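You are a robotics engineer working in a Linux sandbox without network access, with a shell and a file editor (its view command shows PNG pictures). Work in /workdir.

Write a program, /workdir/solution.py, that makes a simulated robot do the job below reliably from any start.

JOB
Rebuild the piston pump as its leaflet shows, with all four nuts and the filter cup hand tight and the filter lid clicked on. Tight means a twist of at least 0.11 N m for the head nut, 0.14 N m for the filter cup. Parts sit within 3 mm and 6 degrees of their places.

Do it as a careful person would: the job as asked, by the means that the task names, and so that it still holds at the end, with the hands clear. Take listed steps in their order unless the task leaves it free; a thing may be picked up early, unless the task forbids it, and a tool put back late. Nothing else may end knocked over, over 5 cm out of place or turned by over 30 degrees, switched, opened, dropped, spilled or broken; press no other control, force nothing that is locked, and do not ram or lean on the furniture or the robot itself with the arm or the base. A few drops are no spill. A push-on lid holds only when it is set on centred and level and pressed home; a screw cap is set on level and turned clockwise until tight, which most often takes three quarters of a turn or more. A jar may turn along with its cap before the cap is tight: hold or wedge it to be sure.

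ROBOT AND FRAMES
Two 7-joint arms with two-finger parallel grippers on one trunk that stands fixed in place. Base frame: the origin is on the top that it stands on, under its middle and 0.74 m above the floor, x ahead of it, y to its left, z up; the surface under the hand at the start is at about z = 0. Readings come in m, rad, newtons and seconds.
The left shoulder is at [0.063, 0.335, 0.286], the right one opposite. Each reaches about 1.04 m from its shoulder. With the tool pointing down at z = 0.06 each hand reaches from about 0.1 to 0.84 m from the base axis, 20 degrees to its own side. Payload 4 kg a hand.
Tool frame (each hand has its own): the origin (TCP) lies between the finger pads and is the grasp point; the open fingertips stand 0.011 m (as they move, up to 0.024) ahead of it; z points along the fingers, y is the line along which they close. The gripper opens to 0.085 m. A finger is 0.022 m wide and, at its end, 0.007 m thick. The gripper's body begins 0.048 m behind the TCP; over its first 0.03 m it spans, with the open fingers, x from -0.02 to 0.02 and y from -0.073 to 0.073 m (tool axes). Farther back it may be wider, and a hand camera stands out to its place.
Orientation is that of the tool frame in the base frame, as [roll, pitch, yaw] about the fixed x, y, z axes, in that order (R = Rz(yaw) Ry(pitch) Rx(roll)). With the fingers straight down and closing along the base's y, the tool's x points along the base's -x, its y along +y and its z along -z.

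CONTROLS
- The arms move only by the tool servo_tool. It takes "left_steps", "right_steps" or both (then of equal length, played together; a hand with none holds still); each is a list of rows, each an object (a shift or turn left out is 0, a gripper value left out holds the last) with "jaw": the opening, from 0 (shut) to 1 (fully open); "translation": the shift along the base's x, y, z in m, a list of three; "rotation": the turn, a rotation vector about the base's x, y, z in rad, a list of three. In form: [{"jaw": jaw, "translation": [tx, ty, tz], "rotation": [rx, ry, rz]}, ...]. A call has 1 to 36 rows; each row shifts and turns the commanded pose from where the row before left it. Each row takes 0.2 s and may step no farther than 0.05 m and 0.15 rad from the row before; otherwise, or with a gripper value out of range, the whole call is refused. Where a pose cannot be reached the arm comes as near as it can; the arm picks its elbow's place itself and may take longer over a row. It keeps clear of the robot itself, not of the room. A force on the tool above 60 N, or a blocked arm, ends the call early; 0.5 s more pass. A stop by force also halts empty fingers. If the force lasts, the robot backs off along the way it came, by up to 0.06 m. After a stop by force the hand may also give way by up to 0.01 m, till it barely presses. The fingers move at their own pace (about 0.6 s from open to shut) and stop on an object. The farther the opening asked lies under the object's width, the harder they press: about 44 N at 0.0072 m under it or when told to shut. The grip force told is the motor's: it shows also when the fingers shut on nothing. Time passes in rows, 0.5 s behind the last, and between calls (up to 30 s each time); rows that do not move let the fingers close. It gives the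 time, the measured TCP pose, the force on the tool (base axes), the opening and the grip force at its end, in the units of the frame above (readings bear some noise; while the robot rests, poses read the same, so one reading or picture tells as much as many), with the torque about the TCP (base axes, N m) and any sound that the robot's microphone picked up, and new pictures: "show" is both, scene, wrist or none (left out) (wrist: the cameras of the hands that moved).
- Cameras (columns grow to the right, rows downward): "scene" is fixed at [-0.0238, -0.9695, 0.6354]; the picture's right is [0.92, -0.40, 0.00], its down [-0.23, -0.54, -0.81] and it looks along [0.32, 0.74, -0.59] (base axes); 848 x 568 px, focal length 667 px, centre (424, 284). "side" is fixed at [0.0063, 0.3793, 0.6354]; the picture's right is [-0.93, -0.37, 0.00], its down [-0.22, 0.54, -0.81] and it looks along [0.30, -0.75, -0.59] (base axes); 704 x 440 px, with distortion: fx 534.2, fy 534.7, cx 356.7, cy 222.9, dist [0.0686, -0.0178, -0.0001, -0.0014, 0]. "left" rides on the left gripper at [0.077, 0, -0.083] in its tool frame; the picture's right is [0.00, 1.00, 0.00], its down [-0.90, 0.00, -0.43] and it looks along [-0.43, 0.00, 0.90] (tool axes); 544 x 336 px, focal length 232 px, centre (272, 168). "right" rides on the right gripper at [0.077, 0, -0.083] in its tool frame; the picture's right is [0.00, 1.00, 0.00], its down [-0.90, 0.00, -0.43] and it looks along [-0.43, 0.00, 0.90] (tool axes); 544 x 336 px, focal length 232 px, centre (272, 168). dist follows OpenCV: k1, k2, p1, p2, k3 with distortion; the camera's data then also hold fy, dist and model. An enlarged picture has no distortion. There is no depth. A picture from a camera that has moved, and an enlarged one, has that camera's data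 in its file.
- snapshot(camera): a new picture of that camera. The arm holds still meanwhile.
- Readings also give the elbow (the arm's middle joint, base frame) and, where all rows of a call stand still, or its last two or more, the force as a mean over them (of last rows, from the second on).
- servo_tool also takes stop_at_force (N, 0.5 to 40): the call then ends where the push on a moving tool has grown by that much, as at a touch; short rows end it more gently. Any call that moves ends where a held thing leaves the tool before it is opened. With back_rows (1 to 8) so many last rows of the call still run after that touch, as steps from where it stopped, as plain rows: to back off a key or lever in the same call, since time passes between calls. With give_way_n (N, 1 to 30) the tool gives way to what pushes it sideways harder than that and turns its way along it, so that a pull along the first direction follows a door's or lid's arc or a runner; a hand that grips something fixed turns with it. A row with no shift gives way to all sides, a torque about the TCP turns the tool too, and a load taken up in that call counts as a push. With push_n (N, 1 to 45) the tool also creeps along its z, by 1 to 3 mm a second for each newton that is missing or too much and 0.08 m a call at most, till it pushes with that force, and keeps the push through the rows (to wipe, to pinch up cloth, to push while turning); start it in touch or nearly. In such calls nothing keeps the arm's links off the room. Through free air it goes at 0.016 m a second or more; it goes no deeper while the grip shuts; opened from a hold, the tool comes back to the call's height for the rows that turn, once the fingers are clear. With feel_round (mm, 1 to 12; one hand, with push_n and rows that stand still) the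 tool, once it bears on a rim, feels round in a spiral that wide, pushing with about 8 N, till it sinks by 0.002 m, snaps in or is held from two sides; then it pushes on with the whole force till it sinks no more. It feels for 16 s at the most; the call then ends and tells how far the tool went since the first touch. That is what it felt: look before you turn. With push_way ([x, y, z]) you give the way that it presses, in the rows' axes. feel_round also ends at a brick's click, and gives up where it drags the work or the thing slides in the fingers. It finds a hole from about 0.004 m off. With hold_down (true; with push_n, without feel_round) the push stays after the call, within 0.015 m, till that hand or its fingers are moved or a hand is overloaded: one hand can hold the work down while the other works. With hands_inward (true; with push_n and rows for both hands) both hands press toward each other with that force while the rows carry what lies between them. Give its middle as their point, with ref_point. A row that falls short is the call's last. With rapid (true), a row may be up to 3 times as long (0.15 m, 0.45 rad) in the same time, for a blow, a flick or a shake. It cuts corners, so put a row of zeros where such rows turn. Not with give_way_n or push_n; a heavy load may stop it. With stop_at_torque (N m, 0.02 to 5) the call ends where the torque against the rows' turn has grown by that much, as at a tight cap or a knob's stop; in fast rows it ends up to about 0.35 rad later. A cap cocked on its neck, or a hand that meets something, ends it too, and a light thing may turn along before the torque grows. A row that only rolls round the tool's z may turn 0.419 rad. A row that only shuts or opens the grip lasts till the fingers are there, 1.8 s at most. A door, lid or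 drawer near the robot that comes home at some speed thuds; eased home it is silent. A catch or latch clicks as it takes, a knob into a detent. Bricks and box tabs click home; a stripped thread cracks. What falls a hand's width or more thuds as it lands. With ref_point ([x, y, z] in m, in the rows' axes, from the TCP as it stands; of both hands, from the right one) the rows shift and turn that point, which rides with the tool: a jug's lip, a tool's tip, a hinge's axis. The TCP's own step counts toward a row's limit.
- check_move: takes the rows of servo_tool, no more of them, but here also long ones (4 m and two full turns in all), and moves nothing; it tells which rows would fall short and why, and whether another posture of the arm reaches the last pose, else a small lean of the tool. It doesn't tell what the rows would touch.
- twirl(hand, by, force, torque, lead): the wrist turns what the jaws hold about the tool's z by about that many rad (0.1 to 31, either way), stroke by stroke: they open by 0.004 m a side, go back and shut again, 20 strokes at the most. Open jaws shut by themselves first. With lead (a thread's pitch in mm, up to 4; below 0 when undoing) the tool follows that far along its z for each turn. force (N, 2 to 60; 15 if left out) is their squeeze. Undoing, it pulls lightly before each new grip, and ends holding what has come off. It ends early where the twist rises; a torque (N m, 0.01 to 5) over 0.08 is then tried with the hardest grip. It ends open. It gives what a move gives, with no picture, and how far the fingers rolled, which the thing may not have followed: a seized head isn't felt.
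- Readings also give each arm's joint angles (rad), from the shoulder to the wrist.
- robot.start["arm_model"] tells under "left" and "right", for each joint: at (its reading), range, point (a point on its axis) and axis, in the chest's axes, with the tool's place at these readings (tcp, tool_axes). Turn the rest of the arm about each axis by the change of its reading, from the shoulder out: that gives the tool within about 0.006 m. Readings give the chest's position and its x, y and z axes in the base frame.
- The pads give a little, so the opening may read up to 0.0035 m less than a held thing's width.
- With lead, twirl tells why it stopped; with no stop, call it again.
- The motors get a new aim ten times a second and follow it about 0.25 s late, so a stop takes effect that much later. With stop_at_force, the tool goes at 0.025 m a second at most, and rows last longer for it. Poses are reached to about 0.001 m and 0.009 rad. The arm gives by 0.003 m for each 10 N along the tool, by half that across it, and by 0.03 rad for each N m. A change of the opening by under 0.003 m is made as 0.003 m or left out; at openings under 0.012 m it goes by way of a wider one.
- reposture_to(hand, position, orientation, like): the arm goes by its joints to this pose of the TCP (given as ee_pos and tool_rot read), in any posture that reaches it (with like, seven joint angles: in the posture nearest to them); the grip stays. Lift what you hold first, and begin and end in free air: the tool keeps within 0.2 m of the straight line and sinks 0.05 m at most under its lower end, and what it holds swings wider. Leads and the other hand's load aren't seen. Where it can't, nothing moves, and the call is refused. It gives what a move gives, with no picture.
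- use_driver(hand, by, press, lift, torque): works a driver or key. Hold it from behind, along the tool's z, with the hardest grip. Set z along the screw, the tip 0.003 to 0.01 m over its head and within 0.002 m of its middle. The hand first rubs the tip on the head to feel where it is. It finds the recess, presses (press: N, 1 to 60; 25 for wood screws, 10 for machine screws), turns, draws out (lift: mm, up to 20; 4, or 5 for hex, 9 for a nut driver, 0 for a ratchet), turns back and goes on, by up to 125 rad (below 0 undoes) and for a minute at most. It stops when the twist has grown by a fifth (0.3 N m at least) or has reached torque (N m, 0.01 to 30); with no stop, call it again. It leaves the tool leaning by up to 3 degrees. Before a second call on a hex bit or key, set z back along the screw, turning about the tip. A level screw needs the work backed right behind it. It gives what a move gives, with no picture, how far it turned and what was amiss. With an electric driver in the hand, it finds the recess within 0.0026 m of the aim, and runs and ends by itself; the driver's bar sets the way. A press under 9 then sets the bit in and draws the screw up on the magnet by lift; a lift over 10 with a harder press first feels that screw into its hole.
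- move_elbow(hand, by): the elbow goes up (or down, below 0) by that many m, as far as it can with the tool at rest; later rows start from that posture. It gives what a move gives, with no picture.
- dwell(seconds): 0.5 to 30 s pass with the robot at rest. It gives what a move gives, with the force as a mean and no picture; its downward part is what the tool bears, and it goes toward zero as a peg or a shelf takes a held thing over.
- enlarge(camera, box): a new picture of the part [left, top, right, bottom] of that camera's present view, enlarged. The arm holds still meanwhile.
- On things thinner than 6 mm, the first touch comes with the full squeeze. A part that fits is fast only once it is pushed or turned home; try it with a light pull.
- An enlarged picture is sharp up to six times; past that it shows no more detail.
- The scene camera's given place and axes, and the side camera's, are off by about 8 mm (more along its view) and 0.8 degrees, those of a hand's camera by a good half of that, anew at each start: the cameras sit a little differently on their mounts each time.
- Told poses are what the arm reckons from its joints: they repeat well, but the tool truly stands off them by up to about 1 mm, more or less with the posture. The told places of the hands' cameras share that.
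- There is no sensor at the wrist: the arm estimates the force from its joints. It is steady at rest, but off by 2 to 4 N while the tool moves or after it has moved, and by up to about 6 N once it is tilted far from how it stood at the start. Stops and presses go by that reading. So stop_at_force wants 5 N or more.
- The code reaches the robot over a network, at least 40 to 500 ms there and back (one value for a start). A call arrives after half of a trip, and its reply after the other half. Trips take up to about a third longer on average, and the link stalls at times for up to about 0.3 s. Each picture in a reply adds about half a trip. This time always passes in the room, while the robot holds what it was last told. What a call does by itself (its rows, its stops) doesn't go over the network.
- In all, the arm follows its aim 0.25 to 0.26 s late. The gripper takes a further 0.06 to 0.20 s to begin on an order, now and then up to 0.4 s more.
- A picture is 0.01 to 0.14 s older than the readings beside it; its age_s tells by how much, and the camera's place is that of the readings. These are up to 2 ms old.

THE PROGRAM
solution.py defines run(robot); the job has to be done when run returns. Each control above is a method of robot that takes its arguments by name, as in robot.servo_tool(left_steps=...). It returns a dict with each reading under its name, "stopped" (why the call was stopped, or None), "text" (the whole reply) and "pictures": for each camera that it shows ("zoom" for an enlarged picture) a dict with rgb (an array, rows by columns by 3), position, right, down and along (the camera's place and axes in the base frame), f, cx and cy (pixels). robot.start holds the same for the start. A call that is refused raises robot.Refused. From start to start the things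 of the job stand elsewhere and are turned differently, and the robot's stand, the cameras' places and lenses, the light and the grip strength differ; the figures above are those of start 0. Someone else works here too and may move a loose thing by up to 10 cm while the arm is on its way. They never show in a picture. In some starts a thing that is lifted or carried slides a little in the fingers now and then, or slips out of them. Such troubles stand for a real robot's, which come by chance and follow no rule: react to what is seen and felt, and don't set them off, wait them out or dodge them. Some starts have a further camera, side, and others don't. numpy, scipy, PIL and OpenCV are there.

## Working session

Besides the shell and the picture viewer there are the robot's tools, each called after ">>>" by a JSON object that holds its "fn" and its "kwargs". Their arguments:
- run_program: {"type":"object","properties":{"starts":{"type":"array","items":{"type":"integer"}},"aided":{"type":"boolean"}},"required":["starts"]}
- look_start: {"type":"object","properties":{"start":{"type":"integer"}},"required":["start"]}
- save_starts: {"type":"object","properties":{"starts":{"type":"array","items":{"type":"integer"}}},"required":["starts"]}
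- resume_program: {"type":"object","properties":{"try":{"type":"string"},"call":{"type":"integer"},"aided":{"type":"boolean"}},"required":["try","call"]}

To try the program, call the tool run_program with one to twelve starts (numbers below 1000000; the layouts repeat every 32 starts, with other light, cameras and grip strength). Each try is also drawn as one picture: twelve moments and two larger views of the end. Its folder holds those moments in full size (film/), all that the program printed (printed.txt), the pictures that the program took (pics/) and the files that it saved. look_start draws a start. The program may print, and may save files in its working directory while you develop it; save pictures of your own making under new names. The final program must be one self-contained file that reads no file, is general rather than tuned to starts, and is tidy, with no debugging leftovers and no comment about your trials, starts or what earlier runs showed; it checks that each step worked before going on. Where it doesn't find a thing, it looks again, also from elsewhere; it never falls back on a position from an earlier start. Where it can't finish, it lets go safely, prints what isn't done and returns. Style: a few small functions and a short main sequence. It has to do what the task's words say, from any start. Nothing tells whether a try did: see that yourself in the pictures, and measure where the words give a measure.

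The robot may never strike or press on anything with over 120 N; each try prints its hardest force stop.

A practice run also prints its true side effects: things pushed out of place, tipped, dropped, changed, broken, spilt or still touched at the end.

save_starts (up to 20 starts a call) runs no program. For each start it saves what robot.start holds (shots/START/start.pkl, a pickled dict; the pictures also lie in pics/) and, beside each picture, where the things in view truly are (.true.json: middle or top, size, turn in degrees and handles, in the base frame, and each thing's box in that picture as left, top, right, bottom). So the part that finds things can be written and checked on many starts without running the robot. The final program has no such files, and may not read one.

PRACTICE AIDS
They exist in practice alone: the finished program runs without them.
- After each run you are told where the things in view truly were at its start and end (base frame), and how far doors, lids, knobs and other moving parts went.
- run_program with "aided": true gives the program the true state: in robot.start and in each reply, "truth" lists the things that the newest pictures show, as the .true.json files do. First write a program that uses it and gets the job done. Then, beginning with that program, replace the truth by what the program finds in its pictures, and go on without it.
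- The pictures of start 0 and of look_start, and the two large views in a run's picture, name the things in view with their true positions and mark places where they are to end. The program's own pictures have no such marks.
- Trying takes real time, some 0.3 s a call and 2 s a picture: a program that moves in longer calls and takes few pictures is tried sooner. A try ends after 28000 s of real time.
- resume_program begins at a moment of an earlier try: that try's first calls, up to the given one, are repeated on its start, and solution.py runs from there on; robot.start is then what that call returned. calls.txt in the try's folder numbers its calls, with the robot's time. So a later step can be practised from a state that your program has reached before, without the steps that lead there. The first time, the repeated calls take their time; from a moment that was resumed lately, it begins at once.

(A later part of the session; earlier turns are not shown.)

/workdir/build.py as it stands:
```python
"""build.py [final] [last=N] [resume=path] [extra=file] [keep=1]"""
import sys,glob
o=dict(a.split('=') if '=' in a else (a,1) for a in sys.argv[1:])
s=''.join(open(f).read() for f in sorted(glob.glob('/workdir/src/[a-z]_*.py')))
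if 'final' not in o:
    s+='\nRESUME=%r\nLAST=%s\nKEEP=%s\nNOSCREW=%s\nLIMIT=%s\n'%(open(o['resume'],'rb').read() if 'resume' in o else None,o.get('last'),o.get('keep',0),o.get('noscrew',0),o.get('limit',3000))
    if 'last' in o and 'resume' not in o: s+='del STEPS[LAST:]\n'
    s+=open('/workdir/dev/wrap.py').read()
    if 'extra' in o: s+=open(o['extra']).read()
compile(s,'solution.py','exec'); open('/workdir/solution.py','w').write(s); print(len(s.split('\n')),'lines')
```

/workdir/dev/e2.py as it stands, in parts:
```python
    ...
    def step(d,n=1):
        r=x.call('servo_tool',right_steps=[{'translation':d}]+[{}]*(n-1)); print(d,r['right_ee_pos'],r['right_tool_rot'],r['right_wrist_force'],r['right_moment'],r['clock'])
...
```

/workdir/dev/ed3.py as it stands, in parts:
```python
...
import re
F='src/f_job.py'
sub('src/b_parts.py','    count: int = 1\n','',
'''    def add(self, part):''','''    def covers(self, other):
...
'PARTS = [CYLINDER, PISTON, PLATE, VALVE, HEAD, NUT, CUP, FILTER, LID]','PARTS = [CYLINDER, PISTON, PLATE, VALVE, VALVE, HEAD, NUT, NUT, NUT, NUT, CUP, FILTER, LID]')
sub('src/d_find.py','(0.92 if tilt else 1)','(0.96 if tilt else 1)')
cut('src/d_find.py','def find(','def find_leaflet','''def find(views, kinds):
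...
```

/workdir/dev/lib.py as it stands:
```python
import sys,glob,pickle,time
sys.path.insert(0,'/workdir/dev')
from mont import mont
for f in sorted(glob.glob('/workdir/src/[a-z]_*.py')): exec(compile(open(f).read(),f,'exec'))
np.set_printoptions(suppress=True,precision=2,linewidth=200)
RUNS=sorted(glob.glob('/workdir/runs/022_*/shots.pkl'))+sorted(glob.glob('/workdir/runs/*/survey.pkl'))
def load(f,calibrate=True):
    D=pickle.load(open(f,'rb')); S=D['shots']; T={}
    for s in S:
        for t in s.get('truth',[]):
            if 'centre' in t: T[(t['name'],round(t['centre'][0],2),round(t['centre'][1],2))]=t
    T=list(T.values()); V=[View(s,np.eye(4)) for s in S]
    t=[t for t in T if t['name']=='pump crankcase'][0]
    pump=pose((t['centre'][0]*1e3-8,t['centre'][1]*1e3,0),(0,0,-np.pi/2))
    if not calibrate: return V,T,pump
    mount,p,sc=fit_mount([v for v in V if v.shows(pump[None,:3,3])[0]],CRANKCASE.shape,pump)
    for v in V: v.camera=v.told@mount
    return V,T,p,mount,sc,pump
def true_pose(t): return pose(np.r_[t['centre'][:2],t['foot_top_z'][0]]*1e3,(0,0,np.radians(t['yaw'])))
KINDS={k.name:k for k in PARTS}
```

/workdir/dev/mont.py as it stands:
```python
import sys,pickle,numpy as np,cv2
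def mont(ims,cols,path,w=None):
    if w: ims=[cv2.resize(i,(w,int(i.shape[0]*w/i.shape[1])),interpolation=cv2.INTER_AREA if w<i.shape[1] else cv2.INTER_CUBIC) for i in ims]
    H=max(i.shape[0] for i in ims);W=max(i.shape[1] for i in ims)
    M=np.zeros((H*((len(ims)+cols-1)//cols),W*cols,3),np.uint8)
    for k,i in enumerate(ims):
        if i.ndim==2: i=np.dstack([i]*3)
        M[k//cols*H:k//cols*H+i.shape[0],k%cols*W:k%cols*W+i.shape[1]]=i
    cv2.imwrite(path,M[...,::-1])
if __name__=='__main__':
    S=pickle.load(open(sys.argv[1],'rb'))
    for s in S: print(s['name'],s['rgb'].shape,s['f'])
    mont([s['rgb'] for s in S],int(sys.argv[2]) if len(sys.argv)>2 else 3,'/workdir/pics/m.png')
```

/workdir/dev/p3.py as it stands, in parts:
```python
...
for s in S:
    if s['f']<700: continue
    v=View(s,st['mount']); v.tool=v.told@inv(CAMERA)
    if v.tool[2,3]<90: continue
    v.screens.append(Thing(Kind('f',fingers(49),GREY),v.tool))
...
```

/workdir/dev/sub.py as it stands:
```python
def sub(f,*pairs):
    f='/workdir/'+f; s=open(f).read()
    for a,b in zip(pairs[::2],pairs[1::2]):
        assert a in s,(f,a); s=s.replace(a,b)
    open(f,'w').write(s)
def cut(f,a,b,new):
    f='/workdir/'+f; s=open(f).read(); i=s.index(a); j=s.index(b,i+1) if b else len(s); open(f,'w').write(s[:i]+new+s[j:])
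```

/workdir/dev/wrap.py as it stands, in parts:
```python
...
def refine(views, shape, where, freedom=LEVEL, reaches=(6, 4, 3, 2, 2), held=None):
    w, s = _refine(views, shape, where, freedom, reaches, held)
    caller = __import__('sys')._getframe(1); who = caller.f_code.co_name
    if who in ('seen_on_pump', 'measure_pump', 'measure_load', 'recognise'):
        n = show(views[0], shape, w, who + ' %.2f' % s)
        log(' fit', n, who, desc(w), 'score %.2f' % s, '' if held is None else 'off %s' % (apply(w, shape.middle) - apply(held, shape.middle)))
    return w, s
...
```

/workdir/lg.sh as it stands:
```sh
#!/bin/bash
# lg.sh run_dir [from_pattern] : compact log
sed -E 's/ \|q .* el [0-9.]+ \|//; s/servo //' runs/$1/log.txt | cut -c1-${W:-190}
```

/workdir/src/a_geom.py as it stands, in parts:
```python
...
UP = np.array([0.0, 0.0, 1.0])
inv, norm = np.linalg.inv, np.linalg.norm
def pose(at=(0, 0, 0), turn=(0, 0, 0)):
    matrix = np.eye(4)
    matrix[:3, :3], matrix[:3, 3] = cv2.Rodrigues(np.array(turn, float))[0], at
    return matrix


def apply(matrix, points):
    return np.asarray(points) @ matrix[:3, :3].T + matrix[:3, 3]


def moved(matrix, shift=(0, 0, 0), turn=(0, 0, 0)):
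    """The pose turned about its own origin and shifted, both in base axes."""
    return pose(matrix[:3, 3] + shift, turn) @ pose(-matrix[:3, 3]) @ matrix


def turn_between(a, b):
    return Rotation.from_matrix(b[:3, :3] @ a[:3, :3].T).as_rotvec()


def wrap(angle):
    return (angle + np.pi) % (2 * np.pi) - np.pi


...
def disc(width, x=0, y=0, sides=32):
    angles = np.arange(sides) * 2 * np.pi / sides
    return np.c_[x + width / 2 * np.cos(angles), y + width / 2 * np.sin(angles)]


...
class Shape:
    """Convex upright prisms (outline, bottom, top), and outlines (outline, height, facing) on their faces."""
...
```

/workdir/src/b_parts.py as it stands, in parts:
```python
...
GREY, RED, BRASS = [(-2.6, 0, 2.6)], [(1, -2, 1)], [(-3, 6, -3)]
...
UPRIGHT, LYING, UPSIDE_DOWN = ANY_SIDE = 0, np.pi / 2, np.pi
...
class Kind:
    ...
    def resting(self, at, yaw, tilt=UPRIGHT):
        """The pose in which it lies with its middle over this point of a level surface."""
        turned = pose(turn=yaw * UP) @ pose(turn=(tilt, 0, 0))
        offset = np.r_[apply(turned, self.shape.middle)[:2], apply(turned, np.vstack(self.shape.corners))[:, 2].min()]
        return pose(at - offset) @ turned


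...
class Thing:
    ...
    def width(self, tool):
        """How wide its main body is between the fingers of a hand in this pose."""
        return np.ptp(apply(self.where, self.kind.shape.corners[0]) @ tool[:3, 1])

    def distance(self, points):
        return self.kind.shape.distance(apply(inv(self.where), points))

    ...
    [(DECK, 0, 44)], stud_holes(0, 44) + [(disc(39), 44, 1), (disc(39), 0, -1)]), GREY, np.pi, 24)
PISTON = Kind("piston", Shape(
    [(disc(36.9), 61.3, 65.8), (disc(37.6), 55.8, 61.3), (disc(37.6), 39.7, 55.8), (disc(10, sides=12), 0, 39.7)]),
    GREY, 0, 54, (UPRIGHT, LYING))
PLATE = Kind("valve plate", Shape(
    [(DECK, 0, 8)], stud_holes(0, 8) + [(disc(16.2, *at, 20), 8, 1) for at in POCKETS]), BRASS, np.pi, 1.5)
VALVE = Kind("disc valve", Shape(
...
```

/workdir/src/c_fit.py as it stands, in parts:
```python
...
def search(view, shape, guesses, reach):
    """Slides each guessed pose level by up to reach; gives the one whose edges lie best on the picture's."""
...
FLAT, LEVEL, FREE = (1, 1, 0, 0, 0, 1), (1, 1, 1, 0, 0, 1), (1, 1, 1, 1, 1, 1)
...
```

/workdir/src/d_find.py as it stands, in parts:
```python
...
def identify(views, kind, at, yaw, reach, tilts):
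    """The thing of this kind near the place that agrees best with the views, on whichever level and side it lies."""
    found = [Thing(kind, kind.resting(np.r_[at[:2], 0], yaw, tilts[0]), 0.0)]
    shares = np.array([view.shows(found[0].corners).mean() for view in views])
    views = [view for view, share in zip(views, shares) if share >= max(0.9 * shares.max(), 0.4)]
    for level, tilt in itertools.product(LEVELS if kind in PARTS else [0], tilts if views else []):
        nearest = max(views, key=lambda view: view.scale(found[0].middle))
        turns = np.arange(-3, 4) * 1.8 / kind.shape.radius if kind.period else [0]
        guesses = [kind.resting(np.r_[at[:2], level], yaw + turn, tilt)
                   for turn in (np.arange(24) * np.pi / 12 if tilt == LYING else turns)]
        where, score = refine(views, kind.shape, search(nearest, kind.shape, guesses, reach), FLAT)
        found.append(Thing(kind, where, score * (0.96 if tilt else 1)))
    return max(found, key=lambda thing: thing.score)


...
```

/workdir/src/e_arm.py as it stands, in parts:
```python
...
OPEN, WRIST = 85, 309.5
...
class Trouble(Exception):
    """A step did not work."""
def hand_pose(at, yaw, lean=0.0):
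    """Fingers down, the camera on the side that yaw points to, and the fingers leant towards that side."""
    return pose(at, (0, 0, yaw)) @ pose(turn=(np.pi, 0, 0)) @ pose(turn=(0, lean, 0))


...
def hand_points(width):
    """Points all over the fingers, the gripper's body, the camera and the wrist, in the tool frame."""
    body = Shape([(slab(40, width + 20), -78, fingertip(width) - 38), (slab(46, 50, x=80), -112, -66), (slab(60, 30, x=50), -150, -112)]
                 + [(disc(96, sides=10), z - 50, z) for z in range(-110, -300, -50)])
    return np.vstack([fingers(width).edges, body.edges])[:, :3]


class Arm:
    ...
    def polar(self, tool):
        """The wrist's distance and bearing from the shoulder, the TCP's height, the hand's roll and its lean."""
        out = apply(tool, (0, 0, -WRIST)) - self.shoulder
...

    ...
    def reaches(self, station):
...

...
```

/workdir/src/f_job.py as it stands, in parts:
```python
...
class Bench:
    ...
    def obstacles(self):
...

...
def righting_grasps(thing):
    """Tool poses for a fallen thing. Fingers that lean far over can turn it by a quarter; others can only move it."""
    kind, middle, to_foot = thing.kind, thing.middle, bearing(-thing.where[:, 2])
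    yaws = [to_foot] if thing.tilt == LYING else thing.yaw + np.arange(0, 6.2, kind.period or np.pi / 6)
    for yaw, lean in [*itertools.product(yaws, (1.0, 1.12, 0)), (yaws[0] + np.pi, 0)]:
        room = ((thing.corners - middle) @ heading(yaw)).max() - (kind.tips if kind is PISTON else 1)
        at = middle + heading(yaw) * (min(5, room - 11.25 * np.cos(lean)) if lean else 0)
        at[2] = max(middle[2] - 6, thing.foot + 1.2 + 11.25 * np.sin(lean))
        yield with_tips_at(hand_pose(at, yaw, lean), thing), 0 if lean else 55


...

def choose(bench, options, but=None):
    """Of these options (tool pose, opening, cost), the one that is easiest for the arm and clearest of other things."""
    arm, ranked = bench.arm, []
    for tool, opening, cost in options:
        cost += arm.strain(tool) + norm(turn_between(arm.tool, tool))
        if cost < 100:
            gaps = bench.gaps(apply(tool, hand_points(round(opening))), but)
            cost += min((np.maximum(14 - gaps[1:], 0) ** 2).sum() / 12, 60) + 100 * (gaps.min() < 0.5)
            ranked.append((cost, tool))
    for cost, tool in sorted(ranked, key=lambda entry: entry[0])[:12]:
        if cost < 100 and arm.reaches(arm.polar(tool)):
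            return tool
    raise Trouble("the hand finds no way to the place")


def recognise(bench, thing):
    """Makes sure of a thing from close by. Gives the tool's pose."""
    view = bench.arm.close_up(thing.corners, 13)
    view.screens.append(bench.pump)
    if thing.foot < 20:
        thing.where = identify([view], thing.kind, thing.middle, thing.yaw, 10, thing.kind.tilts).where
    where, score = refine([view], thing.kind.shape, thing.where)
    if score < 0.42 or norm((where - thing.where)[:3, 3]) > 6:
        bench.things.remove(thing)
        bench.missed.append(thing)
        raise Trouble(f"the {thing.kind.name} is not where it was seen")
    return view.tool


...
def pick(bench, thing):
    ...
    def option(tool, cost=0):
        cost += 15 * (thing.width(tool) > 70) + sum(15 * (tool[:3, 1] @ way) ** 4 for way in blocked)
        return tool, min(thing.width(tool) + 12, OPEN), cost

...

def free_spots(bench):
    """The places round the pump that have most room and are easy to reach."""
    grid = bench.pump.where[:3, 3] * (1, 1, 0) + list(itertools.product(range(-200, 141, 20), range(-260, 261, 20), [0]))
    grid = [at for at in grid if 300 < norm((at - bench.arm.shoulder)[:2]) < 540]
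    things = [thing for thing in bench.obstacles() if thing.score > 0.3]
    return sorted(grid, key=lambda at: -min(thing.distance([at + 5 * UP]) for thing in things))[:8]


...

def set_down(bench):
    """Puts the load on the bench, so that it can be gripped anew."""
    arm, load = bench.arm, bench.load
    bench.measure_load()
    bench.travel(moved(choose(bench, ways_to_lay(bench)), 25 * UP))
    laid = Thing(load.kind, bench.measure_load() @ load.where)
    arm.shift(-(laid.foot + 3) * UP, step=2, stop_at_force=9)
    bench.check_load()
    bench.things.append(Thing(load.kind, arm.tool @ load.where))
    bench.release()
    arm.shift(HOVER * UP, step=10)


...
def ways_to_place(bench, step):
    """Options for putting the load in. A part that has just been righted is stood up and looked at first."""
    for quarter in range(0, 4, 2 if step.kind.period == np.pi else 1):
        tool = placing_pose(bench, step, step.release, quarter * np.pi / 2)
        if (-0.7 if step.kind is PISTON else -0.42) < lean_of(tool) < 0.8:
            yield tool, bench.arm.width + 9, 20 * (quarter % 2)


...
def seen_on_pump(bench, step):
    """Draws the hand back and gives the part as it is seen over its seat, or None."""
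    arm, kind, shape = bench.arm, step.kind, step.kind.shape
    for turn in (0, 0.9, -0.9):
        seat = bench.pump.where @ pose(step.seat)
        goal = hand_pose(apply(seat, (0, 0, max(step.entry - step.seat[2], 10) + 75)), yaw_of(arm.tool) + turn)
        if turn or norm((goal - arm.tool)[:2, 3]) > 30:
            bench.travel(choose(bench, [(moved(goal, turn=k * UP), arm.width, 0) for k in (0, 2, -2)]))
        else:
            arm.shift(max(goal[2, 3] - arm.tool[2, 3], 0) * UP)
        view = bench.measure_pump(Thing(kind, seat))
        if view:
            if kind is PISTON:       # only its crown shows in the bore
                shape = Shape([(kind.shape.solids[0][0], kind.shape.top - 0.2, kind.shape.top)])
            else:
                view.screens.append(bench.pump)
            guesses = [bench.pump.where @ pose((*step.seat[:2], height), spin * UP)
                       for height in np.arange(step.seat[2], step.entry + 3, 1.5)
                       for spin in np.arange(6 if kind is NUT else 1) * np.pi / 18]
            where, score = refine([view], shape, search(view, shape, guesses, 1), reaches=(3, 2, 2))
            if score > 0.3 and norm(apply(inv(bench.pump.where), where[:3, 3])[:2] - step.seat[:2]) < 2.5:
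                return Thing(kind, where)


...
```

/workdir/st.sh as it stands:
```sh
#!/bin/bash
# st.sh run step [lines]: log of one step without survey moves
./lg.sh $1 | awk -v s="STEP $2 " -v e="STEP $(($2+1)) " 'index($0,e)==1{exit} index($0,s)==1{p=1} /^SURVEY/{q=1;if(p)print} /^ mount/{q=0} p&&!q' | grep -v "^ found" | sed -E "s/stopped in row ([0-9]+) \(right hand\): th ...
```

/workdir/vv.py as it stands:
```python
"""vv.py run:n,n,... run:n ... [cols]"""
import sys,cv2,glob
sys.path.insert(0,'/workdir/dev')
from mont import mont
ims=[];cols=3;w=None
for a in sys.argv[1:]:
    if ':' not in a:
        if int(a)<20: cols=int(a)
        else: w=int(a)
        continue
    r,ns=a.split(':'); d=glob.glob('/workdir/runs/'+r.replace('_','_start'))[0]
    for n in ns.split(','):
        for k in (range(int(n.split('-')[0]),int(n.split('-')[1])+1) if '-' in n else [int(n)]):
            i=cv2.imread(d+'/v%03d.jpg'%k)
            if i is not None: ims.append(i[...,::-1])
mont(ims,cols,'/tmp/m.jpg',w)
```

View /tmp/m.jpg

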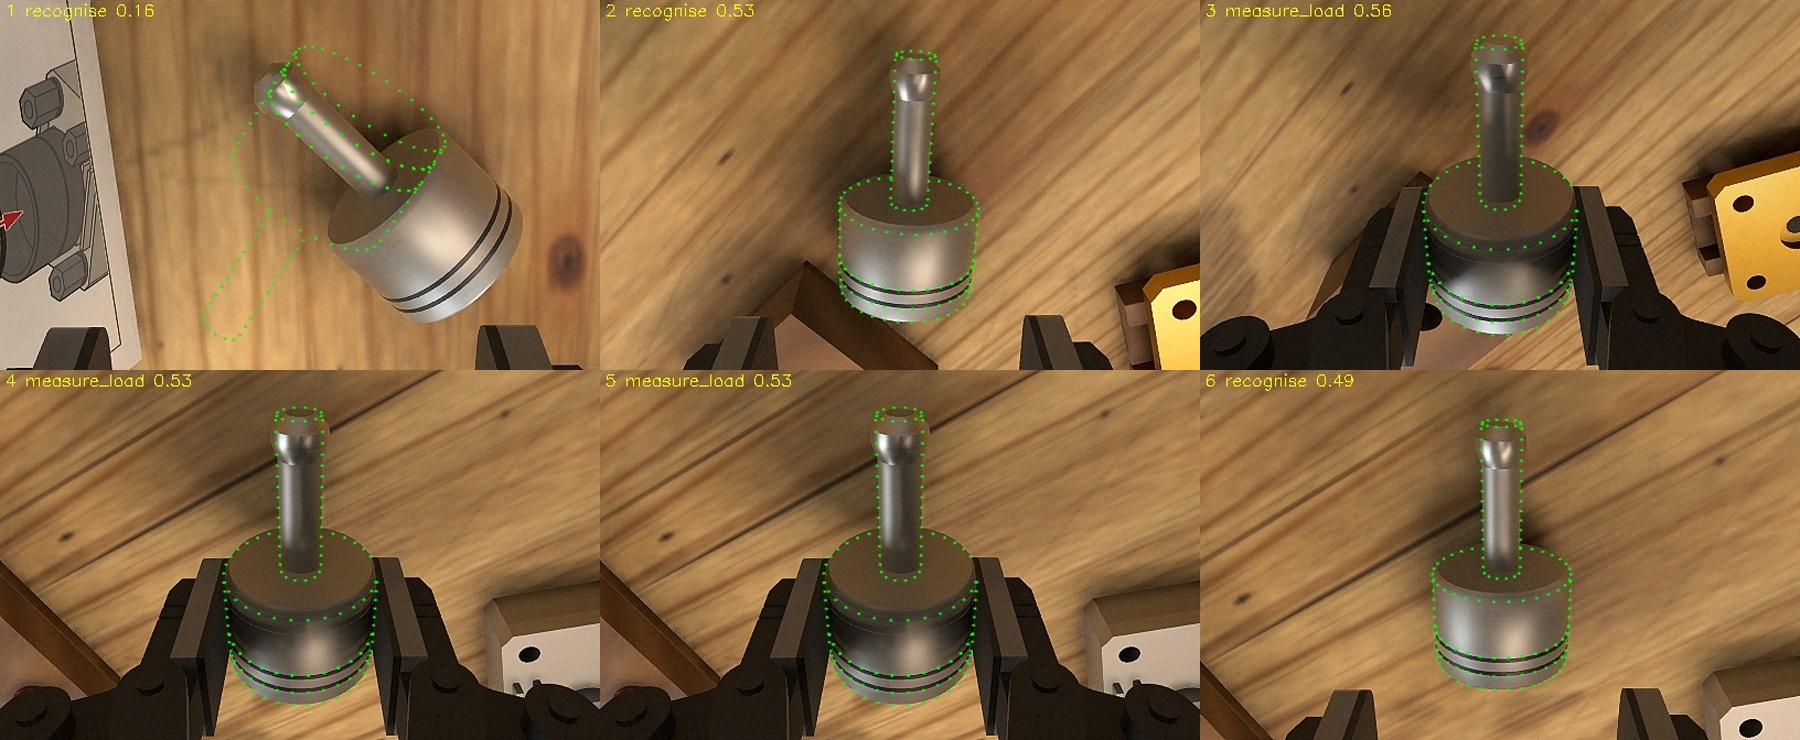

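```bash
cd /workdir/dev; python - <<'E'
from sub import *
cut('src/d_find.py','        turns = np.arange(-3, 4)','        found.append(Thing(kind, where','''        where, fine = kind.resting(np.r_[at[:2], level], yaw, tilt), np.arange(-4, 5) * 1.5 / kind.shape.radius
        for turns in (np.arange(30) * np.pi / 15, fine) if tilt == LYING else [fine if kind.period else [0]]:
            middle = apply(where, kind.shape.middle)
            where = search(nearest, kind.shape, [pose(middle, turn * UP) @ pose(-middle) @ where for turn in turns], reach)
        where, score = refine(views, kind.shape, where, FLAT)
''')
E
sed -i "s/s\['f'\]<700/s['f']<470/; s/v.tool\[2,3\]<90/not 90<v.tool[2,3]<140/" p3.py; python p3.py
```

```text
[422.49  82.85 136.57] [396.1  109.42  18.8 ] 0.4382976173739828
[368.1  142.68  95.06] [365.68 142.95  18.8 ] 0.5046577072765306
[181.3  189.24  94.59] [181.35 188.54  18.8 ] 0.4661177127339036
[182.28 187.66  94.63] [182.4  188.55  18.8 ] 0.5029745787821805
[182.92 188.2   96.38] [182.58 188.45  18.8 ] 0.49283809775361453
[360.16 -45.7  138.74] [311.89 -32.65  18.8 ] 0.1899214633175057
{'D': 37.84, 'z0': 38.78, 'H': 65.6, 'a0': 56.19, 'a1': 57.39, 'b0': 60.18, 'b1': 61.4, 'd': 9.79} [0.57, 0.61, 0.57, 0.58, 0.61]
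```

View /tmp/m.jpg

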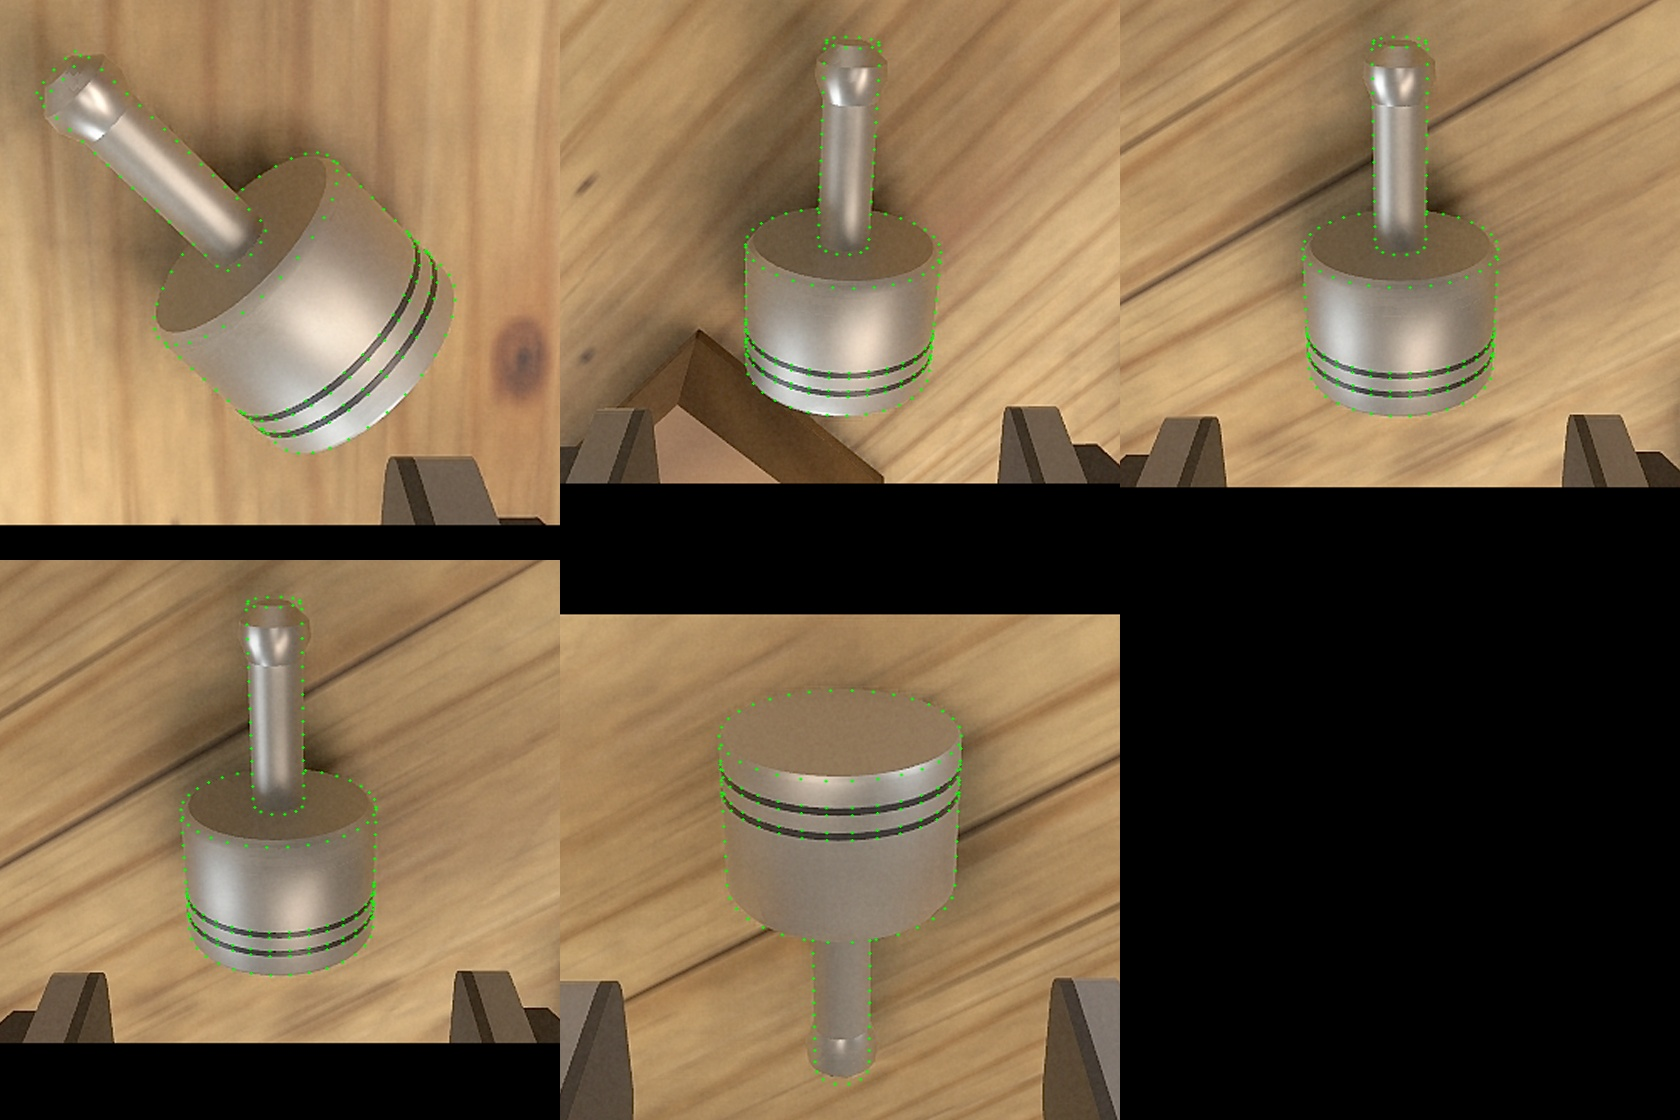

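```bash
cd /workdir/dev; cat > ed4.py <<'E'
from sub import *
F='src/f_job.py'
cut('src/b_parts.py','PISTON = Kind','PLATE = Kind','''PISTON = Kind("piston", Shape(
    [(disc(37.7), 39.9, 65.7), (disc(37.7), 56.4, 57.6), (disc(37.7), 60.4, 61.6), (disc(9.8, sides=12), 0, 38)],
    [(disc(35.8), 38, -1)]), GREY, 0, 54, (UPRIGHT, LYING))
CROWN = Shape([(disc(36.9), 65.6, 65.8)])       # all that shows of the piston in its bore
''')
sub(F,'''    arm, kind, shape = bench.arm, step.kind, step.kind.shape
''','''    arm, kind, shape = bench.arm, step.kind, CROWN if step.kind is PISTON else step.kind.shape
''')
cut(F,'            if kind is PISTON:       # only','            guesses = ','''            view.screens += [] if kind is PISTON else [bench.pump]
''')
cut(F,'def choose(','def recognise','''def choose(bench, options, but=None):
    """Of these options (cost, opening, tool poses), the first pose of the easiest one that keeps clear of other things."""
    arm = bench.arm

    def crowding(opening, tool):
        gaps = bench.gaps(apply(tool, hand_points(round(opening))), but)
        return min((np.maximum(14 - gaps[1:], 0) ** 2).sum() / 12, 30) + 100 * (gaps.min() < 0.5)

    def cheapest(entries, count):
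        return sorted((entry for entry in entries if entry[0] < 100), key=lambda entry: entry[0])[:count]

    options = cheapest(((cost + sum(map(arm.strain, tools)) + norm(turn_between(arm.tool, tools[0])), opening, tools)
                        for cost, opening, *tools in options), 320)
    for _, tools in cheapest(((cost + sum(crowding(opening, tool) for tool in tools), tools)
                              for cost, opening, tools in options), 30):
        if all(arm.reaches(arm.polar(tool)) for tool in tools):
            return tools[0]
    raise Trouble("the hand finds no way to the place")


''')
sub(F,'return tool, min(thing.width(tool) + 12, OPEN), cost','return cost, min(thing.width(tool) + 12, OPEN), tool',
'yield tool, bench.arm.width + 9, 20 * (quarter % 2)','yield 20 * (quarter % 2), bench.arm.width + 9, tool',
'[(moved(goal, turn=k * UP), arm.width, 0) for k','[(0, arm.width, moved(goal, turn=k * UP)) for k',
'0 if lean else 55','0 if lean else 65')
cut(F,'def free_spots','def set_down','''def free_spots(bench, room):
    """The places round the pump that have most room, each with a cost for what it lacks of this much."""
    things = [thing for thing in bench.obstacles() if thing.score > 0.35]
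    grid = bench.pump.where[:3, 3] + list(itertools.product(range(-200, 161, 40), range(-260, 261, 40), [0]))
    found = [(max(room - min(thing.distance([at + 5 * UP]) for thing in things), 0), at)
             for at in grid if 260 < norm((at - bench.arm.shoulder)[:2]) < 600]
    return sorted(found, key=lambda spot: spot[0])[:24]


def ways_to_lay(bench):
    """Options for putting the load on a free spot: upright if the grip allows, else so that it can be righted next."""
    load, opening = bench.load, bench.arm.width + 9
    upright = np.arctan2(load.where[0, 2], -load.where[2, 2])
    for tilt in np.array([0, 1, -1, 2]) * LYING:
        if abs(wrap(upright + tilt)) > 0.75 or (load.kind is PISTON and not tilt):
            continue
        for (cost, at), yaw in itertools.product(free_spots(bench, load.kind.shape.radius + 40), np.arange(12) * np.pi / 6):
            tool = hand_pose((0, 0, 0), yaw, wrap(upright + tilt))
            laid = Thing(load.kind, tool @ load.where)
            tool = moved(tool, at - (*laid.middle[:2], laid.foot))
            if tilt:
                yield cost / 2 - 20, opening, tool, next(righting_grasps(Thing(load.kind, tool @ load.where)))[0]
            else:
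                yield cost / 2 - 20, opening, tool


''')
sub(F,'itertools.product(yaws, (1.0, 1.12, 0))','itertools.product(yaws, (1.1, 1.0, 0))')
E
python ed4.py; cd ..;  python build.py resume=runs/025_start67/state1.pkl last=3 keep=1 limit=900
```

```text
1252 lines
```

>>> {"fn": "resume_program", "kwargs": {"try": "025_start67", "call": 54}}

```text
start 67: the program ran to its end; ended at 333 s after 100 calls; force stops 0; side effects: pump piston is still touched; pump case is still touched; picture: runs/029_start67/film.png
truly, at the start (base frame, m): finned cylinder middle [0.407, -0.084, 0.022], turned -95.0 degrees; piston middle [0.42, 0.081, 0.033], turned 78.0 degrees; valve plate middle [0.259, 0.085, 0.016], turned -119.0 degrees; disc valve middle [0.144, 0.015, 0.008], turned -29.0 degrees; disc valve middle [0.145, -0.383, 0.008], turned 124.0 degrees; cylinder head middle [0.072, 0.134, 0.018], turned 162.0 degrees; pleated filter middle [0.363, -0.199, 0.013], turned -179.0 degrees; head nut middle [0.429, -0.153, 0.008], turned 166.0 degrees; head nut middle [0.373, -0.383, 0.008], turned -25.0 degrees; head nut middle [0.406, -0.278, 0.008], turned -166.0 degrees; head nut middle [0.424, -0.351, 0.008], turned 28.0 degrees; filter cup middle [0.416, 0.007, 0.015], turned -169.0 degrees; filter lid middle [0.289, -0.371, 0.009], turned 179.0 degrees; pump leaflet middle [0.564, -0.055, 0.133], turned -90.0 degrees; pump crankcase middle [0.288, -0.055, 0.067], turned -90.0 degrees; short plate rest middle [0.259, 0.085, 0.006], turned -119.0 degrees
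truly, at the end (base frame, m): finned cylinder middle [0.281, -0.055, 0.072], turned -90.0 degrees; piston middle [0.279, -0.054, 0.079], turned -57.0 degrees; valve plate middle [0.259, 0.085, 0.016], turned -119.0 degrees; disc valve middle [0.144, 0.015, 0.008], turned -29.0 degrees; disc valve middle [0.145, -0.383, 0.008], turned 124.0 degrees; cylinder head middle [0.072, 0.134, 0.018], turned 162.0 degrees; pleated filter middle [0.363, -0.199, 0.013], turned -179.0 degrees; head nut middle [0.429, -0.153, 0.008], turned 166.0 degrees; head nut middle [0.373, -0.383, 0.008], turned -25.0 degrees; head nut middle [0.406, -0.278, 0.008], turned -166.0 degrees; head nut middle [0.424, -0.351, 0.008], turned 28.0 degrees; filter cup middle [0.416, 0.007, 0.015], turned -169.0 degrees; filter lid middle [0.289, -0.371, 0.009], turned 179.0 degrees; pump crankcase middle [0.288, -0.055, 0.067], turned -90.0 degrees; short plate rest middle [0.259, 0.085, 0.006], turned -119.0 degrees; pegged nut block middle [0.205, -0.245, 0.009], turned -90.0 degrees
```

```bash
cd /workdir; W=200 ./st.sh 029_start67 1 75
```

```text
STEP 1 piston call 1 real 1
 #3 104.4 5 [420.9 83.2 169.2] F [-0.6, 0.6, -0.5] Mz -0.18 w 49.6 0.0
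 #4 106.5 1 sf14 [421.3 82. 135.9] F [-1.1, -0.3, 0.6] Mz -0.18 w 49.6 0.0
 fit hover piston [438.69 137.02 18.85] yaw -27.1 tilt [-26.14 -50.98] moved [ -5.68 9.51 -31.61] score 0.14 SIDE 1 ['0.12', '0.14']
 fit 1 recognise [439.29 137.95 16.17] yaw -27.9 tilt [-26.82 -50.63] score 0.16 
PRINT Trouble: the piston is not where it was seen.
SURVEY
 mount [ 1.69 -2.63 -4.81] [-2.24 1.36 1.51] pump [281.37 -53.46 -0. ] yaw 90.2 tilt [0. 0.]
 #31 181.7 35 [364.9 140.6 162.5] F [0.3, 0.3, 0.0] Mz -0.31 w 50.3 0.0
 #32 184.3 1 sf14 [365.3 141. 137.5] F [0.1, -0.1, 0.6] Mz -0.18 w 50.3 0.0
 fit hover piston [399.34 105.76 18.85] yaw -137.8 tilt [-38.47 42.46] moved [ -0.12 2.75 -31.61] score 0.57 SIDE 1 ['0.12', '0.57']
 fit 2 recognise [399.37 105.77 18.9 ] yaw -137.8 tilt [-38.51 42.43] score 0.60 
 #35 187.6 7 [365.5 142.1 172.3] F [0.0, -0.5, -0.8] Mz -0.06 w 50.3 0.1
 #36 191.4 2 sf14 [365.2 143.4 94. ] F [-0.1, -0.3, 0.8] Mz -0.16 w 50.3 0.0
 fit hover piston [399.32 105.64 18.85] yaw -137.4 tilt [-38.75 42.21] moved [-0.26 -0.34 0. ] score 0.54 SIDE 1 ['0.21', '0.54']
 fit 3 recognise [399.25 105.47 18.97] yaw -137.7 tilt [-38.54 42.4 ] score 0.58 
 #39 193.6 2 [364.9 142.5 61.5] F [-0.4, 0.3, -0.1] Mz -0.14 w 50.3 0.1
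 #40 195.5 6 sf8 [365.1 141.8 35.4] F [-1.3, -0.8, 0.1] Mz -0.18 w 50.3 0.1
 #41 197.3 2 [365. 142. 35.7] F [-1.2, -0.6, 0.3] Mz -0.18 w 37.4 26.0
 #42 198.6 3 [364.8 142.1 76. ] F [-0.7, -1.0, -1.7] Mz -0.14 w 37.4 25.9
 fit 4 measure_load [399.73 106.11 58.92] yaw 10.3 tilt [-38.65 42.3 ] score 0.56 off [-0.02 -0.12 -0.09]
 #45 check right hand would fall short: row 15, 16, 17, 18, 19, 20, 21, 22 (row 15: the arm would meet the other arm; short by 0.009 m and 0.07 rad; another posture of the arm reaches the last pose)
 #47 check right hand would fall short: row 15, 16, 17, 18, 19, 20, 21, 22, 23, 24 (row 15: the arm would meet the other arm; short by 0.009 m and 0.052 rad; another posture of the arm reaches the la
 #49 check right hand would fall short: row 14, 15, 16, 17, 18, 19, 20, 21, 22, 23, 24 (row 14: the arm would meet the other arm; short by 0.009 m and 0.052 rad; no clear posture reaches the last pos
 #51 check right hand would fall short: row 14, 15, 16, 17, 18, 19, 20, 21, 22, 23 (row 14: the arm would meet the other arm; short by 0.005 m and 0.035 rad; no clear posture reaches the last pose fr
 #54 208.7 28 [168.4 205.7 186.6] F [-0.1, 0.1, -0.1] Mz -0.3 w 37.4 25.5 right hand out of reach, approached as far as the arm can: row 28 (row 28: the arm would meet the other arm; short by 0.007 
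 #55 214.4 3 sf14 [160.9 206.5 61. ] F [-0.5, -0.6, -0.3] Mz -0.27 w 37.4 25.5
 fit 5 measure_load [118.1 233.35 43.92] yaw -119.6 tilt [ 49.29 -29.21] score 0.56 off [-0.04 0.12 -0.11]
 #57 218.6 15 sf9 [160.4 207. 35.6] F [-0.3, -1.4, 5.0] Mz -0.19 w 37.4 25.8
 #58 220.3 2 [160.4 206.9 35.5] F [0.0, 0.3, -0.6] Mz -0.18 w 46.2 0.0
 #59 222.5 7 [160.9 206.5 93.1] F [-0.3, -0.2, -1.3] Mz -0.3 w 46.2 0.1
 #61 227.4 19 [185.5 192.6 171.8] F [-1.4, -1.1, -3.0] Mz -0.49 w 50.3 0.0
 #62 231.6 2 sf14 [184.5 192.4 84.2] F [-1.1, -2.7, -2.8] Mz -0.52 w 50.3 0.1
 fit hover piston [118.59 233.29 18.85] yaw 59.6 tilt [ 49.44 -28.96] moved [1.45 0.99 0.21] score 0.51 SIDE 1 ['0.14', '0.51']
 fit 6 recognise [118.68 233.31 19.07] yaw 59.6 tilt [ 49.42 -29. ] score 0.53 
 #65 233.9 2 [186.6 192.8 50.6] F [-2.1, -2.3, -1.6] Mz -0.55 w 50.3 0.0
 #66 235.8 6 sf8 [186.3 193. 25.3] F [-1.1, -1.7, -2.0] Mz -0.53 w 50.3 0.1
 #67 237.4 2 [186.4 193. 25.6] F [-1.2, -2.0, -1.2] Mz -0.59 w 37.4 25.9
 #68 238.7 3 [185.9 192.3 65.4] F [-1.2, -2.2, -4.3] Mz -0.48 w 37.4 25.3
 #70 244.7 25 [324.9 -50.6 253.7] F [-1.3, -0.3, 1.0] Mz -0.1 w 37.4 25.7
 #71 246.5 1 sf14 [324.7 -52.7 228.4] F [-0.3, -1.5, 2.5] Mz -0.08 w 37.4 26.0
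 fit 7 measure_load [331.71 -51.47 149.34] yaw 0.2 tilt [-0.12 -0.36] score 0.42 off [-0.23 0.01 -0.57]
 fit 8 measure_load [331.71 -51.47 149.33] yaw 0.2 tilt [-0.13 -0.36] score 0.42 off [-0.23 0.02 -0.58]
 fit 9 measure_pump [281.24 -54.39 -0. ] yaw 89.9 tilt [0. 0.] score 0.60 
 #74 248.7 2 [274.5 -55.1 228.6] F [1.4, -0.9, 0.9] Mz -0.11 w 37.4 25.8
 #75 253.0 4 sf10 [274.1 -54.6 137.9] F [-0.6, -0.3, 1.8] Mz -0.23 w 37.4 25.4
 fit 10 measure_load [281.16 -54.44 58.22] yaw -0.4 tilt [-0.32 0.18] score 0.44 off [-0.23 0.05 -0.59]
 fit 11 measure_load [281.16 -54.43 58.23] yaw -0.4 tilt [-0.31 0.18] score 0.41 off [-0.23 0.06 -0.57]
 #77 254.5 1 [275.3 -54.9 138.6] F [-0.3, -0.3, 2.0] Mz -0.22 w 37.4 25.5
 fit 12 measure_load [281.67 -54.46 59.24] yaw 0.1 tilt [0.15 0.06] score 0.46 off [-0.25 0.08 -0.61]
 fit 13 measure_load [281.67 -54.46 59.23] yaw 0.1 tilt [0.15 0.06] score 0.48 off [-0.25 0.08 -0.62]
 #79 256.0 1 [274.3 -55. 138.8] F [0.1, -0.8, 1.5] Mz -0.15 w 37.4 25.6
 fit 14 measure_load [280.7 -54.21 58.98] yaw 0.1 tilt [0.15 0.05] score 0.46 off [-0.24 0.06 -0.6 ]
 fit 15 measure_load [280.7 -54.2 58.97] yaw 0.1 tilt [0.14 0.06] score 0.47 off [-0.24 0.07 -0.61]
 #81 259.1 9 sf7 [274.7 -55. 130.6] F [0.1, 0.1, 1.5] Mz -0.22 w 37.4 25.9
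 #82 260.1 1 sf12 [275.1 -54.9 128.8] F [1.2, -0.1, 7.4] Mz -0.44 w 37.4 25.3
 #83 261.5 6 sf7 [275.2 -54.9 128.8] F [0.9, -1.4, 2.6] Mz -0.24 w 37.4 25.7 STOP3 force
 fit 16 measure_load [281.6 -53.47 49.51] yaw -0.2 tilt [ 0.16 -0.39] score 0.41 off [-0.21 0.07 -0.56]
 fit 17 measure_load [281.61 -53.47 49.5 ] yaw -0.2 tilt [ 0.16 -0.38] score 0.44 off [-0.22 0.07 -0.58]
 #85 271.2 2 {'push_n': 9, 'feel_round': 3, 'push_way': [0, 0, -1]} [276.8 -54.8 125.6] F [1.2, -0.9, 2.1] Mz -0.12 w 37.4 25.6 the right tool went since the first touch: [0.0017, 0.0, -0.0033] stopp
 #86 272.7 2 sf7 [276.8 -54.8 125.6] F [1.2, -1.1, 2.7] Mz -0.07 w 37.4 25.4 STOP2 force
 fit 18 measure_load [280.56 -53.58 46.26] yaw -0.1 tilt [ 2.22 -0.5 ] score 0.49 off [-0.04 0.02 -0.08]
 fit 19 measure_load [280.52 -53.55 41.96] yaw -0.1 tilt [ 2.05 -0.48] score 0.21 off [-0.22 0.07 -4.38]
 #88 290.7 2 {'push_n': 9, 'feel_round': 3, 'push_way': [0, 0, -1]} [277.2 -54.1 125.3] F [-6.5, -2.7, 11.9] Mz -0.99 w 37.4 25.6 the right tool went since the first touch: [0.0004, 0.0006, -0.0001]
 #89 292.2 3 sf7 [277.3 -54.1 125.4] F [-1.9, -2.5, 5.7] Mz -0.55 w 37.4 25.8 STOP3 force
 fit 20 measure_load [279.48 -53.35 46.62] yaw 1.7 tilt [ 3.39 -0.1 ] score 0.36 off [0.11 0.04 0.2 ]
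 fit 21 measure_load [279.36 -53.36 42.75] yaw 1.7 tilt [ 3.1 -0.1] score 0.23 off [-0.26 0.02 -3.64]
 #91 309.9 2 {'push_n': 9, 'feel_round': 3, 'push_way': [0, 0, -1]} [276.6 -54.4 125.1] F [0.8, -4.3, 8.5] Mz -0.06 w 37.4 25.6 the right tool went since the first touch: [-0.0007, -0.0001, -0.0005]
 #92 311.2 3 sf7 [276.6 -54.4 125.1] F [1.0, -4.5, 11.8] Mz -0.07 w 37.4 25.9
 #93 312.5 3 sf7 [276.6 -54.4 125.1] F [0.7, -5.2, 17.7] Mz -0.11 w 37.4 25.9
 fit 22 measure_load [278.82 -52.25 46.05] yaw 0.3 tilt [ 3.54 -0.93] score 0.37 off [0.11 0.05 0.22]
 fit 23 measure_load [278.7 -52.27 42.27] yaw 0.3 tilt [ 3.25 -0.92] score 0.23 off [-0.26 0.03 -3.54]
 #95 330.0 2 {'push_n': 9, 'feel_round': 3, 'push_way': [0, 0, -1]} [278. -55.1 125.7] F [-4.7, -2.0, 2.2] Mz -0.29 w 37.4 26.1 the right tool went since the first touch: [0.0013, -0.0008, 0.001]
PRINT Trouble: the piston does not go into its place.
 fit 24 measure_load [280.36 -51.06 46.88] yaw -2.1 tilt [ 3.43 -2.57] score 0.41 off [0.06 0.06 0.13]
```

```bash
cd /workdir; tail -12 runs/029_start67/log.txt | cut -c1-200; python vv.py 029_67:6,7,9,14,16,22 3 600
```

```text
CRASH Traceback (most recent call last):
  File "solution.py", line 1249, in run
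    for step in STEPS[S['step']:LAST]: persevere(bench, step)
                                       ~~~~~~~~~^^^^^^^^^^^^^
  File "solution.py", line 1235, in persevere
    try: return _persevere(bench, step)
                ~~~~~~~~~~^^^^^^^^^^^^^
  File "solution.py", line 1147, in persevere
    raise Trouble(f"the {step.kind.name} could not be fitted")
<run_path>.Trouble: the piston could not be fitted

END real 304
```

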